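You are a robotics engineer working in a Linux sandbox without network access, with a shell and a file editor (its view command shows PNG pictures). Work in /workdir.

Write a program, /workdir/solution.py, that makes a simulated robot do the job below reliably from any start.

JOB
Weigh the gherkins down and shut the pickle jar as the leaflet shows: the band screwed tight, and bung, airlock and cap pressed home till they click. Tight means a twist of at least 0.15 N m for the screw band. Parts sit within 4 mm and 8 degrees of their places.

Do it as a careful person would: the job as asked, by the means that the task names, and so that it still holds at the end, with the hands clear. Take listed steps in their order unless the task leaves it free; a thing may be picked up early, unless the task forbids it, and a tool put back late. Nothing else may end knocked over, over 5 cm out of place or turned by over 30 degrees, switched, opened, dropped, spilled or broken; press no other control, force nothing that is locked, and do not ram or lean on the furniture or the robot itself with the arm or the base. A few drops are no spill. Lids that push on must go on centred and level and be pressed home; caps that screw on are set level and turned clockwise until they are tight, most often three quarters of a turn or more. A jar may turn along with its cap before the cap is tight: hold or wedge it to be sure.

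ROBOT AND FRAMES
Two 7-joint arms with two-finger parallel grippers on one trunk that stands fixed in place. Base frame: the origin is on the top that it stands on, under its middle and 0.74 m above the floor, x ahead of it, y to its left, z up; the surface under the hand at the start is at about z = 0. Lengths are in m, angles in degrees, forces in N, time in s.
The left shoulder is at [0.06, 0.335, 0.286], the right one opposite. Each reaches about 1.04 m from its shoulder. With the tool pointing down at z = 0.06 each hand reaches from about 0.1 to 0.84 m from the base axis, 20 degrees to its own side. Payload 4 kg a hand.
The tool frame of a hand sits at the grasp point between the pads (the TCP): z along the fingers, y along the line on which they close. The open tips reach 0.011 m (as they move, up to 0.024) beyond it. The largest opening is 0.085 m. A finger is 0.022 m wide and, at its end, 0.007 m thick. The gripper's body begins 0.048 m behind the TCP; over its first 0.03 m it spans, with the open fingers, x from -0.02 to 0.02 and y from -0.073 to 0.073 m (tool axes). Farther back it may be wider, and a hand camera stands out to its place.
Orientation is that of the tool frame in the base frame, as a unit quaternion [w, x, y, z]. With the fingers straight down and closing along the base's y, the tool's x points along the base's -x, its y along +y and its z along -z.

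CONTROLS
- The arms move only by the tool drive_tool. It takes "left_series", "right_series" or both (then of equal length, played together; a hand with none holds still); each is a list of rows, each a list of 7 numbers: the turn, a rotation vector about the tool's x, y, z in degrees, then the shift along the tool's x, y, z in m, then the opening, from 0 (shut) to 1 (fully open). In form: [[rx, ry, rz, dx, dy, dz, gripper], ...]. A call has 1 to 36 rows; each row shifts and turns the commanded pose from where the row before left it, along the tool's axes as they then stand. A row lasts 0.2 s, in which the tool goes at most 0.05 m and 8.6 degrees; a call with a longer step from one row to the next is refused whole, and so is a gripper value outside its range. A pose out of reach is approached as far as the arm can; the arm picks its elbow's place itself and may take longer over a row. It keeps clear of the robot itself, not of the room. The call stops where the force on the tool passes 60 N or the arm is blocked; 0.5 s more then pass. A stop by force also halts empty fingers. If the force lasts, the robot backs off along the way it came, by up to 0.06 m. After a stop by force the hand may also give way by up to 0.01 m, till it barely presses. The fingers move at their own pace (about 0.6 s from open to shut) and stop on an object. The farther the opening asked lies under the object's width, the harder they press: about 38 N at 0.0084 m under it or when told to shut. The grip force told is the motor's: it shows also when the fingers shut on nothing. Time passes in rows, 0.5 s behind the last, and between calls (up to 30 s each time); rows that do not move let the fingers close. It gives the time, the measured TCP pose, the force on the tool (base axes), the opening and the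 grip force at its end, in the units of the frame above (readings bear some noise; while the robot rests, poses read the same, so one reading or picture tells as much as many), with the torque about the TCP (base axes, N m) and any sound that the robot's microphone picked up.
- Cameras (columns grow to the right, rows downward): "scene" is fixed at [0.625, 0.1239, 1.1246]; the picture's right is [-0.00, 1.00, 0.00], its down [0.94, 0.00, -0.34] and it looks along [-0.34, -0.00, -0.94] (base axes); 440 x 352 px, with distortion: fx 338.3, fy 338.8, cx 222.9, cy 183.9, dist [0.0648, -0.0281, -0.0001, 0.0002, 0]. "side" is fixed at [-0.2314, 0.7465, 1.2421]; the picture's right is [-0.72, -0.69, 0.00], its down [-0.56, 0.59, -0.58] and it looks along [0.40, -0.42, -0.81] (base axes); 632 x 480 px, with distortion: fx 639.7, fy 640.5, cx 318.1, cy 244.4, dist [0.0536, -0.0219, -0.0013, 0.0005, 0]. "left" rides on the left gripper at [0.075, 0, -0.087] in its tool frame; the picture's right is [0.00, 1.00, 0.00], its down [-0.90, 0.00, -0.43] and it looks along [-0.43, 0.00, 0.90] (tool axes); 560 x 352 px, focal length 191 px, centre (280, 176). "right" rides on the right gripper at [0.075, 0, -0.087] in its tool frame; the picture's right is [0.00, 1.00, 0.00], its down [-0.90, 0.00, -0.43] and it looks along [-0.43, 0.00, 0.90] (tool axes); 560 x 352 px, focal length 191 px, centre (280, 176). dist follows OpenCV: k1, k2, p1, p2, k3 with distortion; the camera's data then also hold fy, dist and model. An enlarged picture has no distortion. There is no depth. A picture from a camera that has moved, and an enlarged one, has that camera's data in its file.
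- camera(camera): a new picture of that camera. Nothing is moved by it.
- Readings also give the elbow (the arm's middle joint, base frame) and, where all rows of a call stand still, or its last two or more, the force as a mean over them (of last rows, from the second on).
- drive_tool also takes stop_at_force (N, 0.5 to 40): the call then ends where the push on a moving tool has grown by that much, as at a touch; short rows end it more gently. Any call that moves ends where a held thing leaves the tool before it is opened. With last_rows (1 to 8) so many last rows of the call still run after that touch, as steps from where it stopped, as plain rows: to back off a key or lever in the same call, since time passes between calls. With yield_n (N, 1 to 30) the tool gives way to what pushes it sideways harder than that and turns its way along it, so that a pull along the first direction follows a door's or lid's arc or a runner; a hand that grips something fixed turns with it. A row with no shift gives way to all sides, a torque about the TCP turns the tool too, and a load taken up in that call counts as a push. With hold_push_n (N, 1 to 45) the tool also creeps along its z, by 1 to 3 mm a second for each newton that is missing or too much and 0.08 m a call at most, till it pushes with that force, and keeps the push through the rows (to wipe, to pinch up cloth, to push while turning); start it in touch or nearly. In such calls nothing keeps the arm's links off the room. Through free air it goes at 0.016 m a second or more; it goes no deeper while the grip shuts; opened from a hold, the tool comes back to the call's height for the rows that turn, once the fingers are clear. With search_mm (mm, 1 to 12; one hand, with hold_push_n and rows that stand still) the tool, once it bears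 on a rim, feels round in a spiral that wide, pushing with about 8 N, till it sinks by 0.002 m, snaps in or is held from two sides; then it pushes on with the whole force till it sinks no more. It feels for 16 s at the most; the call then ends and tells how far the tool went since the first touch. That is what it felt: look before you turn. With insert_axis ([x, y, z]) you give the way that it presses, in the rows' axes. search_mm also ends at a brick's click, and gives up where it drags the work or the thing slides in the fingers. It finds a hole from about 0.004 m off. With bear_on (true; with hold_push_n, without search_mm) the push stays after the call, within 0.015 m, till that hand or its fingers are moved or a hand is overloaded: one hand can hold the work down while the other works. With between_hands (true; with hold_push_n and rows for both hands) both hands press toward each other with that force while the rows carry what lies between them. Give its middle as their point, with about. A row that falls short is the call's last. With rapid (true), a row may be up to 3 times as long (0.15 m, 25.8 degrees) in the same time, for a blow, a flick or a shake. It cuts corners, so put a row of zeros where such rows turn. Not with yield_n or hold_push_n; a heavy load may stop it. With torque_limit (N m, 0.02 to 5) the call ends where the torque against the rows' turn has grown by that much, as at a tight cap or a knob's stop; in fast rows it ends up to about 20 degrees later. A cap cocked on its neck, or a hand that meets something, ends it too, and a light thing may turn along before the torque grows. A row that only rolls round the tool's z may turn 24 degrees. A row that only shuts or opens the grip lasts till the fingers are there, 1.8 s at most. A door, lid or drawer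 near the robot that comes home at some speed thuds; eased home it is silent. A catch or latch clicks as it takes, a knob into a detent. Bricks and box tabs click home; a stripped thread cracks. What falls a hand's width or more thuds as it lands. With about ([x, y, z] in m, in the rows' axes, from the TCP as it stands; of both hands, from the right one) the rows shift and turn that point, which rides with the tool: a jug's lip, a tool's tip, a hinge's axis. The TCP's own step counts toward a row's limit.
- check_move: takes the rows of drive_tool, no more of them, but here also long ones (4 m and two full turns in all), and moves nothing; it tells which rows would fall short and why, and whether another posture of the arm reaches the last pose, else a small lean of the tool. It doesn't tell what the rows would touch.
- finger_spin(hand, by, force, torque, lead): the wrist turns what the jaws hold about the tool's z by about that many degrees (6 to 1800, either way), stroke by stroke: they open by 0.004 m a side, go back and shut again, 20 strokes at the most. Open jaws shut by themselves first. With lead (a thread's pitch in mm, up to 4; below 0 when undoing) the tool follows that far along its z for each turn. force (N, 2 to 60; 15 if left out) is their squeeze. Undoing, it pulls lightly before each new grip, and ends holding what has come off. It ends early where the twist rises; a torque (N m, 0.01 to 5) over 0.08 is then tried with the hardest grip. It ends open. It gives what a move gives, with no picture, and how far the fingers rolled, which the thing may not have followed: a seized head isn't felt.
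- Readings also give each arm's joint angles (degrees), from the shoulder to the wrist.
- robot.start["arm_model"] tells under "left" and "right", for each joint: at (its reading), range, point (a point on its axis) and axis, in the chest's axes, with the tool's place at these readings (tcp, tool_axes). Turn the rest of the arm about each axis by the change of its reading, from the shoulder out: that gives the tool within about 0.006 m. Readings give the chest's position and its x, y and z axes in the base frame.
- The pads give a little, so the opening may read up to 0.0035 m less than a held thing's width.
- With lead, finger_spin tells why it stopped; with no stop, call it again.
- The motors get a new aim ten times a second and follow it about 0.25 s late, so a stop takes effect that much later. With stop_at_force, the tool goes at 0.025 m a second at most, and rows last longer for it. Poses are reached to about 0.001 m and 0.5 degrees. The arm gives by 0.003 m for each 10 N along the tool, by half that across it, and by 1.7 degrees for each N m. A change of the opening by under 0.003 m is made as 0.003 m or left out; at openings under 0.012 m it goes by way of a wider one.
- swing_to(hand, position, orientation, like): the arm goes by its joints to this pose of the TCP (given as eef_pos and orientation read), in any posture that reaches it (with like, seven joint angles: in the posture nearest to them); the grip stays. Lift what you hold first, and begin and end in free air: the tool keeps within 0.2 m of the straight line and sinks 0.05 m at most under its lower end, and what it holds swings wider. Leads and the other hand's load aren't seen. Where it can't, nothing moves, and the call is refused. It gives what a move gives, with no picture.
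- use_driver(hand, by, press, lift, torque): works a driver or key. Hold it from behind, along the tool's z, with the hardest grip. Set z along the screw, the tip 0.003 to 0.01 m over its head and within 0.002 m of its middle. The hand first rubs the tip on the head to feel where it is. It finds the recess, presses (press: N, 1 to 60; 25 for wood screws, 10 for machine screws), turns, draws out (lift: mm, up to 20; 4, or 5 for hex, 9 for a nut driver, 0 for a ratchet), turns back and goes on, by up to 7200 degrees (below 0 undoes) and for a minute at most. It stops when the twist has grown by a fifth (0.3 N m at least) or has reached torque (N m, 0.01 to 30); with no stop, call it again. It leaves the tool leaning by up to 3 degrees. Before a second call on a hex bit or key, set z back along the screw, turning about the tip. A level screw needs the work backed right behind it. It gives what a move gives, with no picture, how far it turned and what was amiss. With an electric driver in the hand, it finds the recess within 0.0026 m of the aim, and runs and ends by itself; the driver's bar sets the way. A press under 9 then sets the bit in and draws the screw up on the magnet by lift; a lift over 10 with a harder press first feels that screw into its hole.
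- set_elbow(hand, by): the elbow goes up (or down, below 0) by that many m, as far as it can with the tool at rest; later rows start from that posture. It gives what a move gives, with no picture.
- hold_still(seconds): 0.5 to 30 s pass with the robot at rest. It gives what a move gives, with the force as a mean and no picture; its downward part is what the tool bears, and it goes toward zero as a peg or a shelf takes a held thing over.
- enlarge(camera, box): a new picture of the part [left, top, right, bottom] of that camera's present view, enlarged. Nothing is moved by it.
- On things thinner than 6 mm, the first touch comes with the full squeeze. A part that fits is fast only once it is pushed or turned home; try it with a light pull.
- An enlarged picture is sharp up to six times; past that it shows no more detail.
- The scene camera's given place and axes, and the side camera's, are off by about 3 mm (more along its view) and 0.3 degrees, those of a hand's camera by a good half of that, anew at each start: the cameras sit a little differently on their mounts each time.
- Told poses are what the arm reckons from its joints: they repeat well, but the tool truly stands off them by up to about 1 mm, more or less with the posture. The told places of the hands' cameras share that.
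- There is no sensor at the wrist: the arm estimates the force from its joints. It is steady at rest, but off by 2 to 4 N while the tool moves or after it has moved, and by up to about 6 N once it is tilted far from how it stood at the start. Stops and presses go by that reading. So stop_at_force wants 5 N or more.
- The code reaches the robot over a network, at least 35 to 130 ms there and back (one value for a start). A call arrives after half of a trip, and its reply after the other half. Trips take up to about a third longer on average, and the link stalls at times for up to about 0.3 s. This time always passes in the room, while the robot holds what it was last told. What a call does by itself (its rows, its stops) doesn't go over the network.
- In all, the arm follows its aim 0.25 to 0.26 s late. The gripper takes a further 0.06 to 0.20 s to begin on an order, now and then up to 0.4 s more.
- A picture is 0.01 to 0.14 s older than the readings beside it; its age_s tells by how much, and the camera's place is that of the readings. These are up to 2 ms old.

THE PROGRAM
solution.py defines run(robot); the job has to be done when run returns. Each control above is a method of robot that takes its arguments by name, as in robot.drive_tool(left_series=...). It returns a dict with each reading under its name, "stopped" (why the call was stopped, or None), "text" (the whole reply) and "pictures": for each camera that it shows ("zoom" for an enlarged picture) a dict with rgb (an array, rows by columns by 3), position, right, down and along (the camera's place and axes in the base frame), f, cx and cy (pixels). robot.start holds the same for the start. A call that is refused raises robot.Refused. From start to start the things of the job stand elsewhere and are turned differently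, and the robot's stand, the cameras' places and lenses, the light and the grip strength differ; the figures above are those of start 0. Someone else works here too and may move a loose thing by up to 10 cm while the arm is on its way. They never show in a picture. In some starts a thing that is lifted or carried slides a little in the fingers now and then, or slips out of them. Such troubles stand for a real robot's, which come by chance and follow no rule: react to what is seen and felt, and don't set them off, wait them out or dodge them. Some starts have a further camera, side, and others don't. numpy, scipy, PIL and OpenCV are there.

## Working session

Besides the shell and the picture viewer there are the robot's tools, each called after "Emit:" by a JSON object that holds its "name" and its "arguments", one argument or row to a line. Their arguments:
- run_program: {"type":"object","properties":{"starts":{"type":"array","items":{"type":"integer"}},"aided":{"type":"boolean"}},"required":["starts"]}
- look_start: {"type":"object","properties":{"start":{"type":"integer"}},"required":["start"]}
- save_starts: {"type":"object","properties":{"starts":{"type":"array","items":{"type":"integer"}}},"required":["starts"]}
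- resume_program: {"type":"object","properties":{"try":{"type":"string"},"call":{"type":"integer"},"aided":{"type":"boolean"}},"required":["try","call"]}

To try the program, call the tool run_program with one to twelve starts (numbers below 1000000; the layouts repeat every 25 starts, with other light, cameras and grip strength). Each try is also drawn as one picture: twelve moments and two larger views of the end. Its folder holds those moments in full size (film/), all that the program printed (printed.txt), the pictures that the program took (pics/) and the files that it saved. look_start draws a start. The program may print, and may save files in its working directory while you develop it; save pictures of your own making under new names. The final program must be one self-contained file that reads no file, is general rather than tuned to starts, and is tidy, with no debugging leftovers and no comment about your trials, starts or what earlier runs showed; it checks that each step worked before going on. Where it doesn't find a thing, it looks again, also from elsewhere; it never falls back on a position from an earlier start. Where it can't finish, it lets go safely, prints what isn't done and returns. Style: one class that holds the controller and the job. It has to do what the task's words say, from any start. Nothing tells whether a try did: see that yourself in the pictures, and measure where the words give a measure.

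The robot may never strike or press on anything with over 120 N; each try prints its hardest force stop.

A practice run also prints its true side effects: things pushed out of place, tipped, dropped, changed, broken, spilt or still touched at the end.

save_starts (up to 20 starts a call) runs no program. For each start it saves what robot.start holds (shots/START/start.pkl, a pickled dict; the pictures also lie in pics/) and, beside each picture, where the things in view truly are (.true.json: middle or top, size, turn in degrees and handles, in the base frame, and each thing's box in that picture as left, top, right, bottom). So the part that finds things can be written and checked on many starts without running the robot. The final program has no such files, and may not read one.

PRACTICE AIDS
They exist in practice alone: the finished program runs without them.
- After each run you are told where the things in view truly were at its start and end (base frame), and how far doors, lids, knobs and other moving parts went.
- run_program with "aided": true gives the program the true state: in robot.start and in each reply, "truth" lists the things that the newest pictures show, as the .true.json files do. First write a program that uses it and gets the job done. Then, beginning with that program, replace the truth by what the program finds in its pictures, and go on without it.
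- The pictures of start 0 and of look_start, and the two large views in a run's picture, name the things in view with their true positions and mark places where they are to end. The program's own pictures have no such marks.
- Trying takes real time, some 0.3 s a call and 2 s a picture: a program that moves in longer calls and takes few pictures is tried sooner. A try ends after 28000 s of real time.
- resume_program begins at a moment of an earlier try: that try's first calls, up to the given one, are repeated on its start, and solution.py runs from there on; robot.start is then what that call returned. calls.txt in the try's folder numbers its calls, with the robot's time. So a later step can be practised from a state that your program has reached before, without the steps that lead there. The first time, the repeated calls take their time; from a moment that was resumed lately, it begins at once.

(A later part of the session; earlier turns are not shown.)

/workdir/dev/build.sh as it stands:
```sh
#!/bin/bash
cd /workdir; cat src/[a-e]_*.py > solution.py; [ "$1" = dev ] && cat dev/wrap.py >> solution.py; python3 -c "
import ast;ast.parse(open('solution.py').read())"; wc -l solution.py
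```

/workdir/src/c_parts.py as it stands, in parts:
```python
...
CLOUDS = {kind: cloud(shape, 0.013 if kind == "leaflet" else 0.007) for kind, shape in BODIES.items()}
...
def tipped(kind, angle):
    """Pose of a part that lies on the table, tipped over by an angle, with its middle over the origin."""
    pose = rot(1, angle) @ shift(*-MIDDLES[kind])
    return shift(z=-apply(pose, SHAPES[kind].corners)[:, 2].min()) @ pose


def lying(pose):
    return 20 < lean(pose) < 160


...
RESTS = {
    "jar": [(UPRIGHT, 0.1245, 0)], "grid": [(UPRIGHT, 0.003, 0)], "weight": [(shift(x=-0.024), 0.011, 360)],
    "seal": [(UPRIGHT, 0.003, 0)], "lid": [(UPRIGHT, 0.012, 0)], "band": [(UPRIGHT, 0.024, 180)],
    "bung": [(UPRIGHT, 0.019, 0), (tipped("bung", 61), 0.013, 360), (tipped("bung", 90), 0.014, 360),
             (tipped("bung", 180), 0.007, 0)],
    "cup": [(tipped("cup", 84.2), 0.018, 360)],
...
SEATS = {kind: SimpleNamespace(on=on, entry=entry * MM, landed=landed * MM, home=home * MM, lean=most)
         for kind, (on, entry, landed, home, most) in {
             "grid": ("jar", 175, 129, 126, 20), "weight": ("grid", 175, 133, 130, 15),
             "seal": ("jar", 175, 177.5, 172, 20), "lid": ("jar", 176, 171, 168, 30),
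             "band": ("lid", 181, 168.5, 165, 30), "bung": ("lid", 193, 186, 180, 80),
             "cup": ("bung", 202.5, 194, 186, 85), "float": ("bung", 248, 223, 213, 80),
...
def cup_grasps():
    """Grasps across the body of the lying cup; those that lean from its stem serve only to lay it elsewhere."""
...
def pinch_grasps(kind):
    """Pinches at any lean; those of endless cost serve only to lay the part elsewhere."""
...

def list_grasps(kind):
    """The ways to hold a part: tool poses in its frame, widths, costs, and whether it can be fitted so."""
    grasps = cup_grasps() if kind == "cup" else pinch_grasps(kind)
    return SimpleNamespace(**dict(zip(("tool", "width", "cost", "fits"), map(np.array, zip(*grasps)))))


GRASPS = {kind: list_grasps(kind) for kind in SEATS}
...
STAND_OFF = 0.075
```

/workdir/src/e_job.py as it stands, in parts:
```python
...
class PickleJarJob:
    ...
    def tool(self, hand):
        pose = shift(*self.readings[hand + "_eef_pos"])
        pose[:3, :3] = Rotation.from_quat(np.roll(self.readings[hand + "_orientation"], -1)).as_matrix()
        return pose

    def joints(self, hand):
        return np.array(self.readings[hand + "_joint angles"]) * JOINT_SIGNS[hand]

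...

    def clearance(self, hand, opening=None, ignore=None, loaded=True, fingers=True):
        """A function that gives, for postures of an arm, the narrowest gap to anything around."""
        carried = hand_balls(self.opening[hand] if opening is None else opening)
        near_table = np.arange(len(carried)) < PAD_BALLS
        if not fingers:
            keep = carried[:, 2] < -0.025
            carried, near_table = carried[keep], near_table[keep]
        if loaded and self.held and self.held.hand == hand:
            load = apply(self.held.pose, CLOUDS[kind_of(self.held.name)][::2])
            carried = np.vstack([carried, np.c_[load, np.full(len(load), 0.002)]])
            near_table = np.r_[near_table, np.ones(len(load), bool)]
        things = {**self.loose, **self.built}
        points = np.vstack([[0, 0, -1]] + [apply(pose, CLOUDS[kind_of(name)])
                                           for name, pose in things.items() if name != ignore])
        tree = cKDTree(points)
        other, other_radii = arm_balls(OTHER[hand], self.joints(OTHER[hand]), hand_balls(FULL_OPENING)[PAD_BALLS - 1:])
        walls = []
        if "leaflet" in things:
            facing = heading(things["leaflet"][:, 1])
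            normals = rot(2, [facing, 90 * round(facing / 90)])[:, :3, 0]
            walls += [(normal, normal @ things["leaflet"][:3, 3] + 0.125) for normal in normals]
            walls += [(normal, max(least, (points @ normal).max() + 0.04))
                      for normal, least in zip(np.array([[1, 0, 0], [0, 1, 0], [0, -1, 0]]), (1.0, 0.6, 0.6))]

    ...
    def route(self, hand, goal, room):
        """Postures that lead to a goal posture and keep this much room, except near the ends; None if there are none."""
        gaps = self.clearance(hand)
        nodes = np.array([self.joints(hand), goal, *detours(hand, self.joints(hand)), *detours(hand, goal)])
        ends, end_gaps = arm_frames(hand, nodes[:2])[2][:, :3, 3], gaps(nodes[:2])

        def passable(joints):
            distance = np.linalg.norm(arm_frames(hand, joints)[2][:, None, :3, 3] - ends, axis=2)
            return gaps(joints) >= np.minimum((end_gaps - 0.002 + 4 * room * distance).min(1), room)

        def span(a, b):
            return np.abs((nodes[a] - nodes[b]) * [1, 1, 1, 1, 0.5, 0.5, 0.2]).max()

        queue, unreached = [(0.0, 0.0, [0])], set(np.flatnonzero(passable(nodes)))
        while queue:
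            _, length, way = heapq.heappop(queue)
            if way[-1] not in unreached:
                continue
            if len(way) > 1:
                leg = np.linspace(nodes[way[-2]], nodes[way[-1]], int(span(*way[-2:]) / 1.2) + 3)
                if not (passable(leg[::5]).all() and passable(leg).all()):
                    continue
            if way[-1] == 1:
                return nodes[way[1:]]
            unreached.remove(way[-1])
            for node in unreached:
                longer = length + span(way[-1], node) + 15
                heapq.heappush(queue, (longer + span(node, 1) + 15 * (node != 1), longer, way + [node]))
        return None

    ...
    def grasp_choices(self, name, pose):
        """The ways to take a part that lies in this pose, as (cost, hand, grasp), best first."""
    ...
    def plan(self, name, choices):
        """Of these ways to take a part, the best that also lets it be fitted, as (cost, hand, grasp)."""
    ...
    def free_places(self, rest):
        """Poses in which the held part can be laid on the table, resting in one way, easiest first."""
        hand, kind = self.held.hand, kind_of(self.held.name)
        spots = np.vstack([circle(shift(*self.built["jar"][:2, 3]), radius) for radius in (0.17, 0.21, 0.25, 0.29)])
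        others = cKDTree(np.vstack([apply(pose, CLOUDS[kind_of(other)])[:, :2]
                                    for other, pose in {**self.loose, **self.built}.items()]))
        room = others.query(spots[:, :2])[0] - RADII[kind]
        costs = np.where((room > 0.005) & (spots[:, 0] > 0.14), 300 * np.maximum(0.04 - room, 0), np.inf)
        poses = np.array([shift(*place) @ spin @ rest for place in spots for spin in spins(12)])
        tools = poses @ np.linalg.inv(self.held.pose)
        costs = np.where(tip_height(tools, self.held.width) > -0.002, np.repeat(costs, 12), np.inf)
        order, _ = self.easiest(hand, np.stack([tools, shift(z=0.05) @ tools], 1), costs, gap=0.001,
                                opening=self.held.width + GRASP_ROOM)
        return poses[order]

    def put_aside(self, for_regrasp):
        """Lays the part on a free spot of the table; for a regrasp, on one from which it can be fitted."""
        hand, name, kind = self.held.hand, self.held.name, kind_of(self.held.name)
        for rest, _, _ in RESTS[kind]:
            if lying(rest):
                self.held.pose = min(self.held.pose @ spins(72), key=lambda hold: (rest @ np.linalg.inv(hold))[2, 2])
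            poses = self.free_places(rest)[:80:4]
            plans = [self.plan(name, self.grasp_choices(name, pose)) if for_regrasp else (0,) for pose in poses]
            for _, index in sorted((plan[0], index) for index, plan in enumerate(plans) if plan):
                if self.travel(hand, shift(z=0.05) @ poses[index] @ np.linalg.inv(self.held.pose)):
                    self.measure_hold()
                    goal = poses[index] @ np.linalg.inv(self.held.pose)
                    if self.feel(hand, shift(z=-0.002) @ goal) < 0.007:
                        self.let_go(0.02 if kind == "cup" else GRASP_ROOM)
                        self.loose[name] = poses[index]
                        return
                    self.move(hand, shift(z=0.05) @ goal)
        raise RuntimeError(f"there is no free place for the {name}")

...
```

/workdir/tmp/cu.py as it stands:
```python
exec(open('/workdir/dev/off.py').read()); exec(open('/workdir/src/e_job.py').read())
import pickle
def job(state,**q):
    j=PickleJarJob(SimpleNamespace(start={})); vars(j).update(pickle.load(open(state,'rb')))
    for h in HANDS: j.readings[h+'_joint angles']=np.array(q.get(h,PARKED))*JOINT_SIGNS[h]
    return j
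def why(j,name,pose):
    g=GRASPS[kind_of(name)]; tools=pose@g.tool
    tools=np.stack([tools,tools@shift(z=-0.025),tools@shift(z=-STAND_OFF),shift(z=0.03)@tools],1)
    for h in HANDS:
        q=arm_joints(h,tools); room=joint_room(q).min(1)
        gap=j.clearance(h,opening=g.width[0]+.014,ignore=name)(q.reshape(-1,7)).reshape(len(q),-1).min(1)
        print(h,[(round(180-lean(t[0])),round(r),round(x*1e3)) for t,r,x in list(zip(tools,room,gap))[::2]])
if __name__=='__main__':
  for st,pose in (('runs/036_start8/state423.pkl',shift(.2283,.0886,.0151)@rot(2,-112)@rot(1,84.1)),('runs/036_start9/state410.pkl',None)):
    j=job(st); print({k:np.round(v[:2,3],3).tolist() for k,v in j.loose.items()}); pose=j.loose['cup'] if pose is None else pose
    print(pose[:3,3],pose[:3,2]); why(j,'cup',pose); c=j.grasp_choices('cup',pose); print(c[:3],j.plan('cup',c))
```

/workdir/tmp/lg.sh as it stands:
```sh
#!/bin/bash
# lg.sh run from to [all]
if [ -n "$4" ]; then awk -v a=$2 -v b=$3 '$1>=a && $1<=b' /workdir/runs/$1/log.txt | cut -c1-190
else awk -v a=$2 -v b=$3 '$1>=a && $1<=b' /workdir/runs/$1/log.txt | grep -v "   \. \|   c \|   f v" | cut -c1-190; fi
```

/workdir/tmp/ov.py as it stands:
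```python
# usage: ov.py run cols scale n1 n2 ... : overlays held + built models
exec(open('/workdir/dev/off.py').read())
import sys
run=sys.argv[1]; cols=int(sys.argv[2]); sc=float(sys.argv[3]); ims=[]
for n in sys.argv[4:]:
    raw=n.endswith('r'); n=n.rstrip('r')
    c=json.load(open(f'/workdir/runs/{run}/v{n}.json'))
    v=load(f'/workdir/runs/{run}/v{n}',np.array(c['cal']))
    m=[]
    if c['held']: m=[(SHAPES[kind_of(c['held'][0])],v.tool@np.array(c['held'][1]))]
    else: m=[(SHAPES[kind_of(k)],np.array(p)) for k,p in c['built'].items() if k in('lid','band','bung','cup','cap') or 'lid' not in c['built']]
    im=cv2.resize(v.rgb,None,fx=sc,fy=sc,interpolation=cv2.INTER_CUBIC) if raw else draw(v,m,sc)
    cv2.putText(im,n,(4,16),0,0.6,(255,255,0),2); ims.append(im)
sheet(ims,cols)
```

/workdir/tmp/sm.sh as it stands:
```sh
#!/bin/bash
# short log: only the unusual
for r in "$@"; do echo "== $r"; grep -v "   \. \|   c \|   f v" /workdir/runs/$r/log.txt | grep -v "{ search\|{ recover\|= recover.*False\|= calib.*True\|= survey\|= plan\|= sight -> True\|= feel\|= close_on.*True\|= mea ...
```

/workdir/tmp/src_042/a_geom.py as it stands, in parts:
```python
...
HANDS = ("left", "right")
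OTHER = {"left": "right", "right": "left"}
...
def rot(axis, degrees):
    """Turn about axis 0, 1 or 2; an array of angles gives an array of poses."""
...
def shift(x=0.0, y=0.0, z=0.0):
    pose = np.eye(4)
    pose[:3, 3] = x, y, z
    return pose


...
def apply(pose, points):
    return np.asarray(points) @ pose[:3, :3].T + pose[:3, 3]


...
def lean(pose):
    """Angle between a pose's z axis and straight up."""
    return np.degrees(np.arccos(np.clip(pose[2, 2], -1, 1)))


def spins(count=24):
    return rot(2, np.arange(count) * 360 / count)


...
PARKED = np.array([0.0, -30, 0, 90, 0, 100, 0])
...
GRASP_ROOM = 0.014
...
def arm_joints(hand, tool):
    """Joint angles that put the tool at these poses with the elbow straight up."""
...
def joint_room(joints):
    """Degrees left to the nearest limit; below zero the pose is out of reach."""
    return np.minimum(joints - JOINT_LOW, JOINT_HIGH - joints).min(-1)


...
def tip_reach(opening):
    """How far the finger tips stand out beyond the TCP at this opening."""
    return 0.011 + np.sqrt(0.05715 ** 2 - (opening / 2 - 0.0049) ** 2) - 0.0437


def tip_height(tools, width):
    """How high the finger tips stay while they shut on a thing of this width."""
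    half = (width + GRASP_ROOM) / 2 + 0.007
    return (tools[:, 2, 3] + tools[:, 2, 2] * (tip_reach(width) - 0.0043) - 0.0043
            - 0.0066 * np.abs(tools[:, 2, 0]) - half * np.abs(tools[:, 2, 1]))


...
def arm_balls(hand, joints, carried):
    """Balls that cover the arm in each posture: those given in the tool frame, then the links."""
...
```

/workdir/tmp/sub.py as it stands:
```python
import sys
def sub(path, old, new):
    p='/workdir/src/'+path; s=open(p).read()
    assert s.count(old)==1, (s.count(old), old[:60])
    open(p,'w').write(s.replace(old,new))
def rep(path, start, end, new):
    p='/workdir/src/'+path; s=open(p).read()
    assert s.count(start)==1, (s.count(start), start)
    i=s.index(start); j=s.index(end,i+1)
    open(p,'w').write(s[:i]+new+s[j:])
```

```bash
cd /workdir; ls runs/042_start8/state* runs/042_start16/state* | tr '\n' ' '; cat > tmp/x.py <<'E'
exec(open('/workdir/tmp/cu.py').read().split("if __name__")[0])
j=job('runs/042_start8/state366.pkl'); print({k:np.round(v[:2,3],3).tolist() for k,v in {**j.loose,**j.built}.items()})
pose=shift(.2312,-.1922,.0056)@rot(2,127)@rot(1,61.3); j.loose['bung']=pose
g=GRASPS['bung']; tools=pose@g.tool; tips=tip_height(tools,g.width)
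T=np.stack([tools,tools@shift(z=-0.025),tools@shift(z=-STAND_OFF),shift(z=0.03)@tools],1)
for h in HANDS:
    q=arm_joints(h,T); room=joint_room(q).min(1); gap=j.clearance(h,opening=.042,ignore='bung')(q.reshape(-1,7)).reshape(len(q),-1)
    ok=np.flatnonzero((tips>.0008)&(room>0)); ok=ok[np.argsort(-gap[ok].min(1))][:8]
    print(h,(tips>.0008).sum(),[(i,round(180-lean(tools[i])),(gap[i]*1e3).round().tolist()) for i in ok])
print(j.loose['cross'][:2,:],)
E
python3 tmp/x.py; python3 tmp/ov.py 042_start8 2 1 375r 371r
```

```text
runs/042_start16/state123.pkl runs/042_start16/state155.pkl runs/042_start16/state187.pkl runs/042_start16/state221.pkl runs/042_start16/state26.pkl runs/042_start16/state328.pkl runs/042_start16/state344.pkl runs/042_start16/state59.pkl runs/042_start16/state89.pkl runs/042_start8/state111.pkl runs/042_start8/state143.pkl runs/042_start8/state174.pkl runs/042_start8/state209.pkl runs/042_start8/state243.pkl runs/042_start8/state349.pkl runs/042_start8/state366.pkl runs/042_start8/state44.pkl runs/042_start8/state78.pkl {'leaflet': [0.674, -0.032], 'cap': [0.454, 0.298], 'rack': [0.428, 0.17], 'cross': [0.262, -0.182], 'float': [0.154, 0.084], 'cup': [0.227, 0.087], 'bung': [0.225, -0.191], 'jar': [0.339, 0.001], 'grid': [0.339, 0.002], 'weight 1': [0.339, 0.0], 'weight 2': [0.339, 0.002], 'seal': [0.34, 0.001], 'lid': [0.339, 0.002], 'band': [0.339, 0.001]}
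left 170 [(np.int64(761), 16, [4.0, 20.0, 20.0, 26.0]), (np.int64(393), 16, [4.0, 20.0, 20.0, 26.0]), (np.int64(394), 19, [4.0, 24.0, 24.0, 28.0]), (np.int64(760), 19, [4.0, 24.0, 24.0, 28.0]), (np.int64(392), 14, [4.0, 23.0, 23.0, 29.0]), (np.int64(762), 14, [4.0, 23.0, 23.0, 29.0]), (np.int64(759), 23, [4.0, 22.0, 32.0, 32.0]), (np.int64(395), 23, [4.0, 22.0, 31.0, 32.0])]
right 170 [(np.int64(921), 29, [-3.0, 13.0, 57.0, 21.0]), (np.int64(418), 31, [-3.0, 13.0, 44.0, 22.0]), (np.int64(415), 46, [-3.0, 9.0, 13.0, 21.0]), (np.int64(420), 21, [-3.0, 17.0, 64.0, 24.0]), (np.int64(417), 36, [-3.0, 12.0, 32.0, 21.0]), (np.int64(419), 26, [-3.0, 15.0, 59.0, 23.0]), (np.int64(416), 41, [-3.0, 11.0, 24.0, 21.0]), (np.int64(461), 23, [-4.0, 16.0, 62.0, 23.0])]
[[ 0.77 -0.64  0.    0.26]
 [ 0.64  0.77  0.   -0.18]]
```

View /workdir/tmp/m.png

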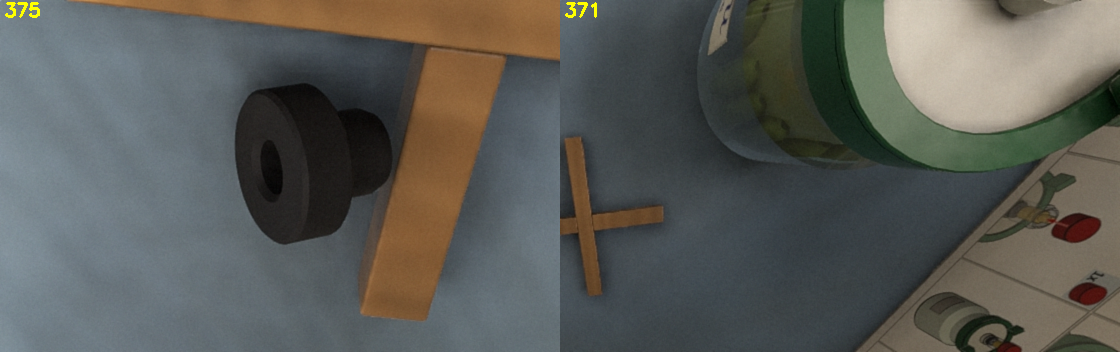

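```bash
cd /workdir; python3 - <<'E'
exec(open('/workdir/tmp/sub.py').read())
sub('e_job.py','''    def clearance(self, hand, opening=None, ignore=None, loaded=True, fingers=True):
        """A function that gives, for postures of an arm, the narrowest gap to anything around."""''','''    def clearance(self, hand, opening=None, ignore=None, loaded=True, fingers=True, other_arm=PARKED):
        """A function that gives, for postures of an arm, the narrowest gap to anything around."""''')
sub('e_job.py','arm_balls(OTHER[hand], self.joints(OTHER[hand]), hand','arm_balls(OTHER[hand], other_arm, hand')
sub('e_job.py','        gaps = self.clearance(hand)\n','        gaps = self.clearance(hand, other_arm=self.joints(OTHER[hand]))\n')
E
cat > tmp/x.py <<'E'
exec(open('/workdir/tmp/cu.py').read().split("if __name__")[0])
j=job('runs/042_start16/state344.pkl'); name='bung'
pose=shift(.5017,-.0117,.0224)@rot(2,-180)@rot(1,179.9); j.loose['bung']=pose
g=GRASPS['bung']; ch=j.grasp_choices(name,pose); print(len(ch))
seen={}
for c,h,i in ch:
    t=round(180-lean(pose@g.tool[i])); seen.setdefault((t,h),(round(c,1),i))
print(seen)
j.loose.pop(name)
for (t,h),(c,i) in seen.items():
    j.held=SimpleNamespace(hand=h,name=name,width=.028,pose=np.linalg.inv(g.tool[i])); s=''
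    for rest,_,_ in RESTS[name]:
        if lying(rest): j.held.pose=min(j.held.pose@spins(72),key=lambda hold:(rest@np.linalg.inv(hold))[2,2])
        P=j.free_places(rest); pl=[j.plan(name,j.grasp_choices(name,p)) for p in P[:80:16]]
        s+=f' | rest{lean(rest):.0f} tilt{180-lean(rest@np.linalg.inv(j.held.pose)):.0f} tip{tip_height((rest@np.linalg.inv(j.held.pose))[None],.028)[0]*1e3:.1f} n{len(P)} {[p and round(p[0]) for p in pl]}'
    print(t,h,s)
j.held=None
for a in(61,90):
    p=shift(.45,.2)@rot(2,30)@tipped('bung',a); ch=j.grasp_choices(name,p)
    print(a,sorted({(round(180-lean(g.tool[i])),round(180-lean(p@g.tool[i])),bool(g.fits[i])) for c,h,i in ch})[:40], j.plan(name,ch))
E
python3 tmp/x.py
```

```text
26
{(45, 'left'): (np.float64(34.6), np.int64(852)), (45, 'right'): (np.float64(34.6), np.int64(972)), (50, 'left'): (np.float64(36.7), np.int64(985)), (50, 'right'): (np.float64(36.8), np.int64(845)), (55, 'left'): (np.float64(37.8), np.int64(987)), (55, 'right'): (np.float64(38.9), np.int64(847))}
45 left  | rest0 tilt135 tip2.1 n0 [] | rest61 tilt74 tip-3.5 n0 [] | rest90 tilt45 tip0.3 n93 [26, 22, 32, 51, 46] | rest180 tilt45 tip1.6 n105 [None, None, None, None, None]
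45 right  | rest0 tilt135 tip2.1 n0 [] | rest61 tilt74 tip-3.5 n0 [] | rest90 tilt45 tip0.3 n122 [22, 24, 28, 27, 33] | rest180 tilt45 tip1.6 n169 [None, None, None, None, None]
50 left  | rest0 tilt130 tip1.3 n0 [] | rest61 tilt69 tip-3.1 n0 [] | rest90 tilt40 tip1.2 n137 [43, 25, 22, 31, 27] | rest180 tilt50 tip1.6 n72 [None, None, None, None, None]
50 right  | rest0 tilt130 tip1.3 n0 [] | rest61 tilt69 tip-3.1 n0 [] | rest90 tilt40 tip1.2 n200 [52, None, 30, 42, 26] | rest180 tilt50 tip1.6 n100 [None, None, None, None, None]
55 left  | rest0 tilt125 tip0.6 n0 [] | rest61 tilt64 tip-2.7 n0 [] | rest90 tilt35 tip2.1 n167 [43, 27, 36, 29, 29] | rest180 tilt55 tip1.6 n63 [None, None, None, None]
55 right  | rest0 tilt125 tip0.6 n0 [] | rest61 tilt64 tip-2.7 n0 [] | rest90 tilt35 tip2.1 n250 [52, None, 41, 46, None] | rest180 tilt55 tip1.6 n78 [None, None, None, None, None]
61 [(10, 51, True), (15, 46, True), (20, 41, True), (25, 36, True), (30, 31, True), (35, 26, True), (40, 21, True), (45, 16, True), (50, 11, True), (50, 17, True), (55, 6, True), (55, 14, True), (60, 1, True), (60, 13, True), (65, 4, True), (65, 14, True), (70, 9, True), (70, 16, True), (75, 14, True), (75, 20, True), (80, 19, True), (80, 24, True), (90, 29, False)] (np.float64(12.227278746464401), 'left', np.int64(416))
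90 [(50, 40, True), (55, 35, True), (60, 30, True), (65, 25, True), (70, 20, True), (75, 15, True), (80, 10, True), (90, 0, False), (90, 15, False), (110, 20, False), (125, 35, False), (130, 40, False)] (np.float64(24.330036346545405), 'left', np.int64(422))
```

```bash
cd /workdir; python3 - <<'E'
exec(open('/workdir/tmp/sub.py').read())
sub('e_job.py','self.held.width) > -0.002,','self.held.width) > -0.004,')
sub('e_job.py','shift(z=-0.002) @ goal) < 0.007:','shift(z=-0.002) @ goal) < 0.009:')
E
tmp/sm.sh 042_start4 | head -12; tmp/lg.sh 042_start4 209 256 a | grep -v "   c \|= plan.*None" | cut -c1-150
```

```text
== 042_start4
44:grid 77:weight1 111:weight2 143:seal 177:lid 208:band 
 220    = close_on left -> False 
 236    = close_on left -> False 
 249   = pick band -> False 
 249   { put_aside
 256   = put_aside -> None 
(120.1,False) (229.8,False) (21.42,True) 396:bung 
 406       >> drive_tool ['stopped in row 1 (left hand): the held thing left the tool; the commanded pose is now the measured one']
 408    = close_on left -> False 
 421    NO DROP
461:cup 496:float 
 209       . drive l (456.9,64.0,242.1 y-30 t179.6) F [ 1.3  1.1 -0.1] w85.2/0  Mz-0.03
 210       . swing l (458.1,70.4,272.3 y-30 t179.6) F [ 0.   0.9 -0.5] w85.2/0  [-32  24  -1  82   1  74  -4]
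 211       . swing l (889.7,112.0,93.0 y-4 t140.1) F [-0.4  4.7  0.8] w85.2/0  [-18  65   2  51  17  27 -28]
 213        f v213 [4.0, 4.0, 0.5, 0.3, 0.3, 7.0] su 0.83 [ 2.1 -0.2 -0.1 -0.  -0.1 -2.2]
 213    = measure left band -> True (944.1,49.8,-0.1 y114 t0.1)T(944,49,23 f0 y-66 t0)
 214       . drive l (889.8,112.5,93.5 y-4 t140.1) F [-0.9  4.6  0.8] w28.4/0  Mz-0.47
 215       . swing l (894.7,114.7,93.7 y-6 t140.1) F [-0.9  3.2  0.5] w28.4/0  [-16  65  -1  50  18  27 -24]
 216        . drive l (924.7,110.1,70.2 y-6 t139.2) F [-0.3  1.2  1.2] w28.4/0 STOP Mz-0.19
 217         . drive l (929.5,109.1,70.1 y-6 t138.8) F [-0.8  0.7  1.4] w28.4/0 STOP Mz-0.10
 218         . drive l (933.9,108.8,70.1 y-6 t138.5) F [-1.7  1.8  0.8] w28.4/0 STOP Mz-0.20
 219         . drive l (935.1,108.8,70.2 y-6 t138.6) F [0.6 1.5 1.5] w28.4/0 STOP Mz-0.21
 219     = feel left -> 0.03517 
 220        . drive l (892.6,113.6,91.8 y-6 t140.1) F [-1.2  1.3  1.7] w28.4/0  Mz-0.21
 220    = close_on left -> False 
 221       . drive l (893.7,114.2,92.3 y-6 t140.1) F [-1.3  2.6  0.7] w85.2/0  Mz-0.32
 222       . swing l (863.8,34.7,93.4 y-36 t140.0) F [-0.2  2.2  2.8] w85.2/0  [-15  65   0  50 -27  30  40]
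 224        f v224 [4.0, 4.0, 0.5, 0.3, 0.3, 7.0] su 0.36 [ 6.5  1.  -0.   0.   0.   0.8]
 224        f v224 [4.0, 4.0, 0.5, 0.3, 0.3, 7.0] su 0.90 [-0.   0.4  0.1  0.1 -0.1 -3. ]
 224        f v224 [4.0, 4.0, 0.5, 0.3, 0.3, 7.0] su 0.14 [ 0.2 -1.1 -0.  -0.  -0.  -2.7]
 224    = measure left band -> True (964.1,46.2,0.1 y114 t0.2)T(964,46,23 f0 y-66 t0)
 225       . drive l (863.8,34.7,93.5 y-36 t140.0) F [-0.2  2.3  2.8] w85.2/0  Mz-0.26
 226       . swing l (907.7,111.3,89.1 y-7 t135.0) F [-1.6  2.7  2.8] w85.2/0  [-17  66   0  53  24  19 -31]
 228        f v228 [4.0, 4.0, 0.5, 0.3, 0.3, 7.0] su 0.85 [-0.3  0.4 -0.2  0.  -0.  -0. ]
 228    = measure left band -> True (963.8,46.7,-0.1 y114 t0.2)T(964,46,23 f0 y-66 t0)
 229       . drive l (908.0,110.8,88.1 y-6 t134.7) F [-2.1  3.   2.5] w27.6/0  Mz-0.28
 230       . swing l (907.2,111.5,88.0 y-6 t134.7) F [-2.2  2.8  2.6] w27.6/0  [-18  66   2  53  24  18 -32]
 231        . drive l (936.6,108.4,66.1 y-6 t134.4) F [0.2 3.1 2.4] w27.6/0 STOP Mz-0.43
 232         . drive l (941.6,108.2,59.8 y-6 t134.4) F [-0.1  1.   3.3] w27.6/0 STOP Mz-0.23
 233         . drive l (959.1,106.2,35.6 y-6 t134.7) F [-0.9  1.9  2.2] w28.0/1  Mz-0.28
 233     = feel left -> 0.001334 
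 234        . drive l (959.3,106.2,35.7 y-6 t135.1) F [-0.3  3.9  3.5] w26.4/32  Mz-0.34
 235        . drive l (959.0,106.4,34.3 y-6 t135.2) F [-0.9  2.5  0.8] w28.0/0  Mz-0.22
 236        . drive l (906.9,111.7,88.7 y-6 t134.8) F [-0.4  1.5  1.6] w28.0/0  Mz-0.22
 236    = close_on left -> False 
 237       . drive l (907.3,111.7,88.2 y-6 t134.8) F [-0.4  1.5  1.5] w85.2/0  Mz-0.22
 238       . swing l (932.4,161.4,139.4 y-6 t134.8) F [-1.8  2.1  2.5] w85.2/0  [-12  64   0  48  12  24 -15]
 239       . swing l (878.3,35.5,87.9 y-36 t134.8) F [0.4 3.3 3. ] w85.2/0  [-14  66  -2  52 -37  23  51]
 241        f v241 [4.0, 4.0, 0.5, 0.3, 0.3, 7.0] su 0.78 [ 8.9 -0.5  0.2  0.1 -0.1 -0.1]
 241    = measure left band -> True (972.8,46.2,0.1 y114 t0.4)T(973,46,23 f0 y-76 t0)
 242       . drive l (878.4,35.5,88.1 y-36 t134.8) F [0.6 2.9 3.1] w28.0/0  Mz-0.38
 243       . swing l (882.0,38.8,82.1 y-36 t130.2) F [0.9 2.1 1.3] w28.0/0  [-13  67  -2  57 -59  18  74]
 244        . drive l (909.9,18.1,53.3 y-37 t129.7) F [0.2 2.8 2.9] w28.0/0  Mz-0.50
 245         . drive l (928.9,4.1,34.6 y-37 t129.8) F [-2.5  2.9  3.2] w28.0/0  Mz-0.30
 245     = feel left -> 0.001118 
 246        . drive l (929.6,4.4,34.8 y-37 t129.7) F [-2.4  1.8  3.6] w14.4/32  Mz-0.26
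 246    = close_on left -> True 
 247       . drive l (929.1,4.2,63.9 y-37 t129.8) F [-0.3  2.   1.8] w14.4/32  Mz-0.39
 249        f v249 [1.0, 0.4, 0.4, 0.4, 0.6, 0.7] su 0.77 [-0.3 -0.  -0.1  0.2 -0.3  0.2]
 249        f v249 [5.0, 0.4, 5.0, 0.6, 8.0, 1.0] su 0.77 [-0.3  0.1 -0.6  0.1 -0.2  0.2]
 249    = measure_hold -> None band(972.2,46.7,29.5 y114 t0.7)T(971,46,53 f29 y-75 t1)
 249   = pick band -> False 
 249   { put_aside
 249    = plan band -> (17.3,left,132) 
 249    = plan band -> (16.56,left,132) 
 249    = plan band -> (23.45,left,86) 
 249    = plan band -> (1.54,right,103) 
 249    = plan band -> (3.636,right,126) 
 249    = plan band -> (1.935,right,11) 
 249    = plan band -> (3.442,right,10) 
 249    = plan band -> (1.865,right,11) 
 249    = plan band -> (4.107,right,33) 
 249    = plan band -> (1.834,right,11) 
 249    = plan band -> (3.839,right,126) 
 249    = plan band -> (6.366,right,103) 
 249    = plan band -> (3.025,right,126) 
 249    = plan band -> (2.804,right,34) 
 249    = plan band -> (2.084,right,11) 
 249    = plan band -> (7.599,right,11) 
 249    = plan band -> (2.178,right,11) 
 249    = plan band -> (3.405,right,11) 
 249    = plan band -> (2.748,right,103) 
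 250       . swing l (517.5,-163.6,85.6 y-120 t129.6) F [ 0.1  0.9 -1.9] w14.0/32  [-25  66  -3  58 -52  71 118]
 252        f v252 [1.0, 0.4, 0.4, 0.4, 0.6, 0.7] su 0.71 [-1.3  0.1 -0.1  0.1 -1.3 -1.1]
 252        f v252 [5.0, 0.4, 5.0, 0.6, 8.0, 1.0] su 0.72 [-0.9 -0.   0.8 -0.1 -2.7 -0.9]
 252    = measure_hold -> None band(564.8,-199.0,48.4 y31 t1.6)T(565,-200,71 f44 y-156 t3)
 253        . drive l (518.5,-165.1,37.5 y-122 t127.9) F [-0.8  1.5  3.4] w12.8/32  Mz-0.07
 253    = feel left -> 0.003816 (564.9,-202.8,2.0 y30 t0.5)
 254       . drive l (518.5,-164.9,37.5 y-122 t127.7) F [-1.   0.8 -1.4] w12.8/20  Mz-0.03
 255       . drive l (518.5,-165.0,37.3 y-122 t127.7) F [-1.2  0.9 -1.3] w28.4/0  Mz-0.02
 256       . drive l (517.1,-165.2,84.1 y-121 t128.4) F [1.5 1.4 1.5] w28.4/0  Mz-0.28
 256   = put_aside -> None 
 256   { pick band
 256    = plan band -> (17.64,left,60) 
```

```bash
cd /workdir; python3 - <<'E'
exec(open('/workdir/tmp/sub.py').read())
rep('c_parts.py','''def list_grasps(kind):''','''    return SimpleNamespace(**dict(zip(("tool"''','''def fingers_pass(kind, tool, width):
    """Whether the open fingers come to a grasp without meeting the part itself."""
    x, y, z = apply(np.linalg.inv(tool), CLOUDS[kind]).T
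    beside, behind = np.abs(y) - (width + GRASP_ROOM) / 2, tip_reach(width + GRASP_ROOM) - z
    return not np.any((np.abs(x) < 0.013) & (behind > 0.004) & (-0.002 < beside) & (beside < 0.016))


def list_grasps(kind):
    """The ways to hold a part: tool poses in its frame, widths, costs, and whether it can be fitted so."""
    grasps = [grasp for grasp in (cup_grasps() if kind == "cup" else pinch_grasps(kind))
              if fingers_pass(kind, *grasp[:2])]
''')
E
python3 - <<'E'
exec(open('/workdir/dev/off.py').read())
import collections
for k in SEATS:
    al=list(cup_grasps() if k=='cup' else pinch_grasps(k)); bad=[g for g in al if not fingers_pass(k,*g[:2])]
    print(k,len(al),len(bad),sorted(collections.Counter((g[1],round(180-lean(g[0])),bool(g[3])) for g in bad).items())[:40])
E
```

```text
grid 552 0 []
weight 92 0 []
seal 2208 0 []
lid 552 0 []
band 1012 104 [((0.014, 25, False), 8), ((0.014, 30, False), 8), ((0.014, 35, False), 8), ((0.014, 40, False), 16), ((0.014, 45, False), 16), ((0.014, 50, False), 24), ((0.014, 55, False), 24)]
bung 1032 0 []
cup 126 0 []
float 2616 0 []
cap 1032 0 []
```

```bash
cd /workdir; dev/build.sh dev
```

```text
1717 solution.py
```

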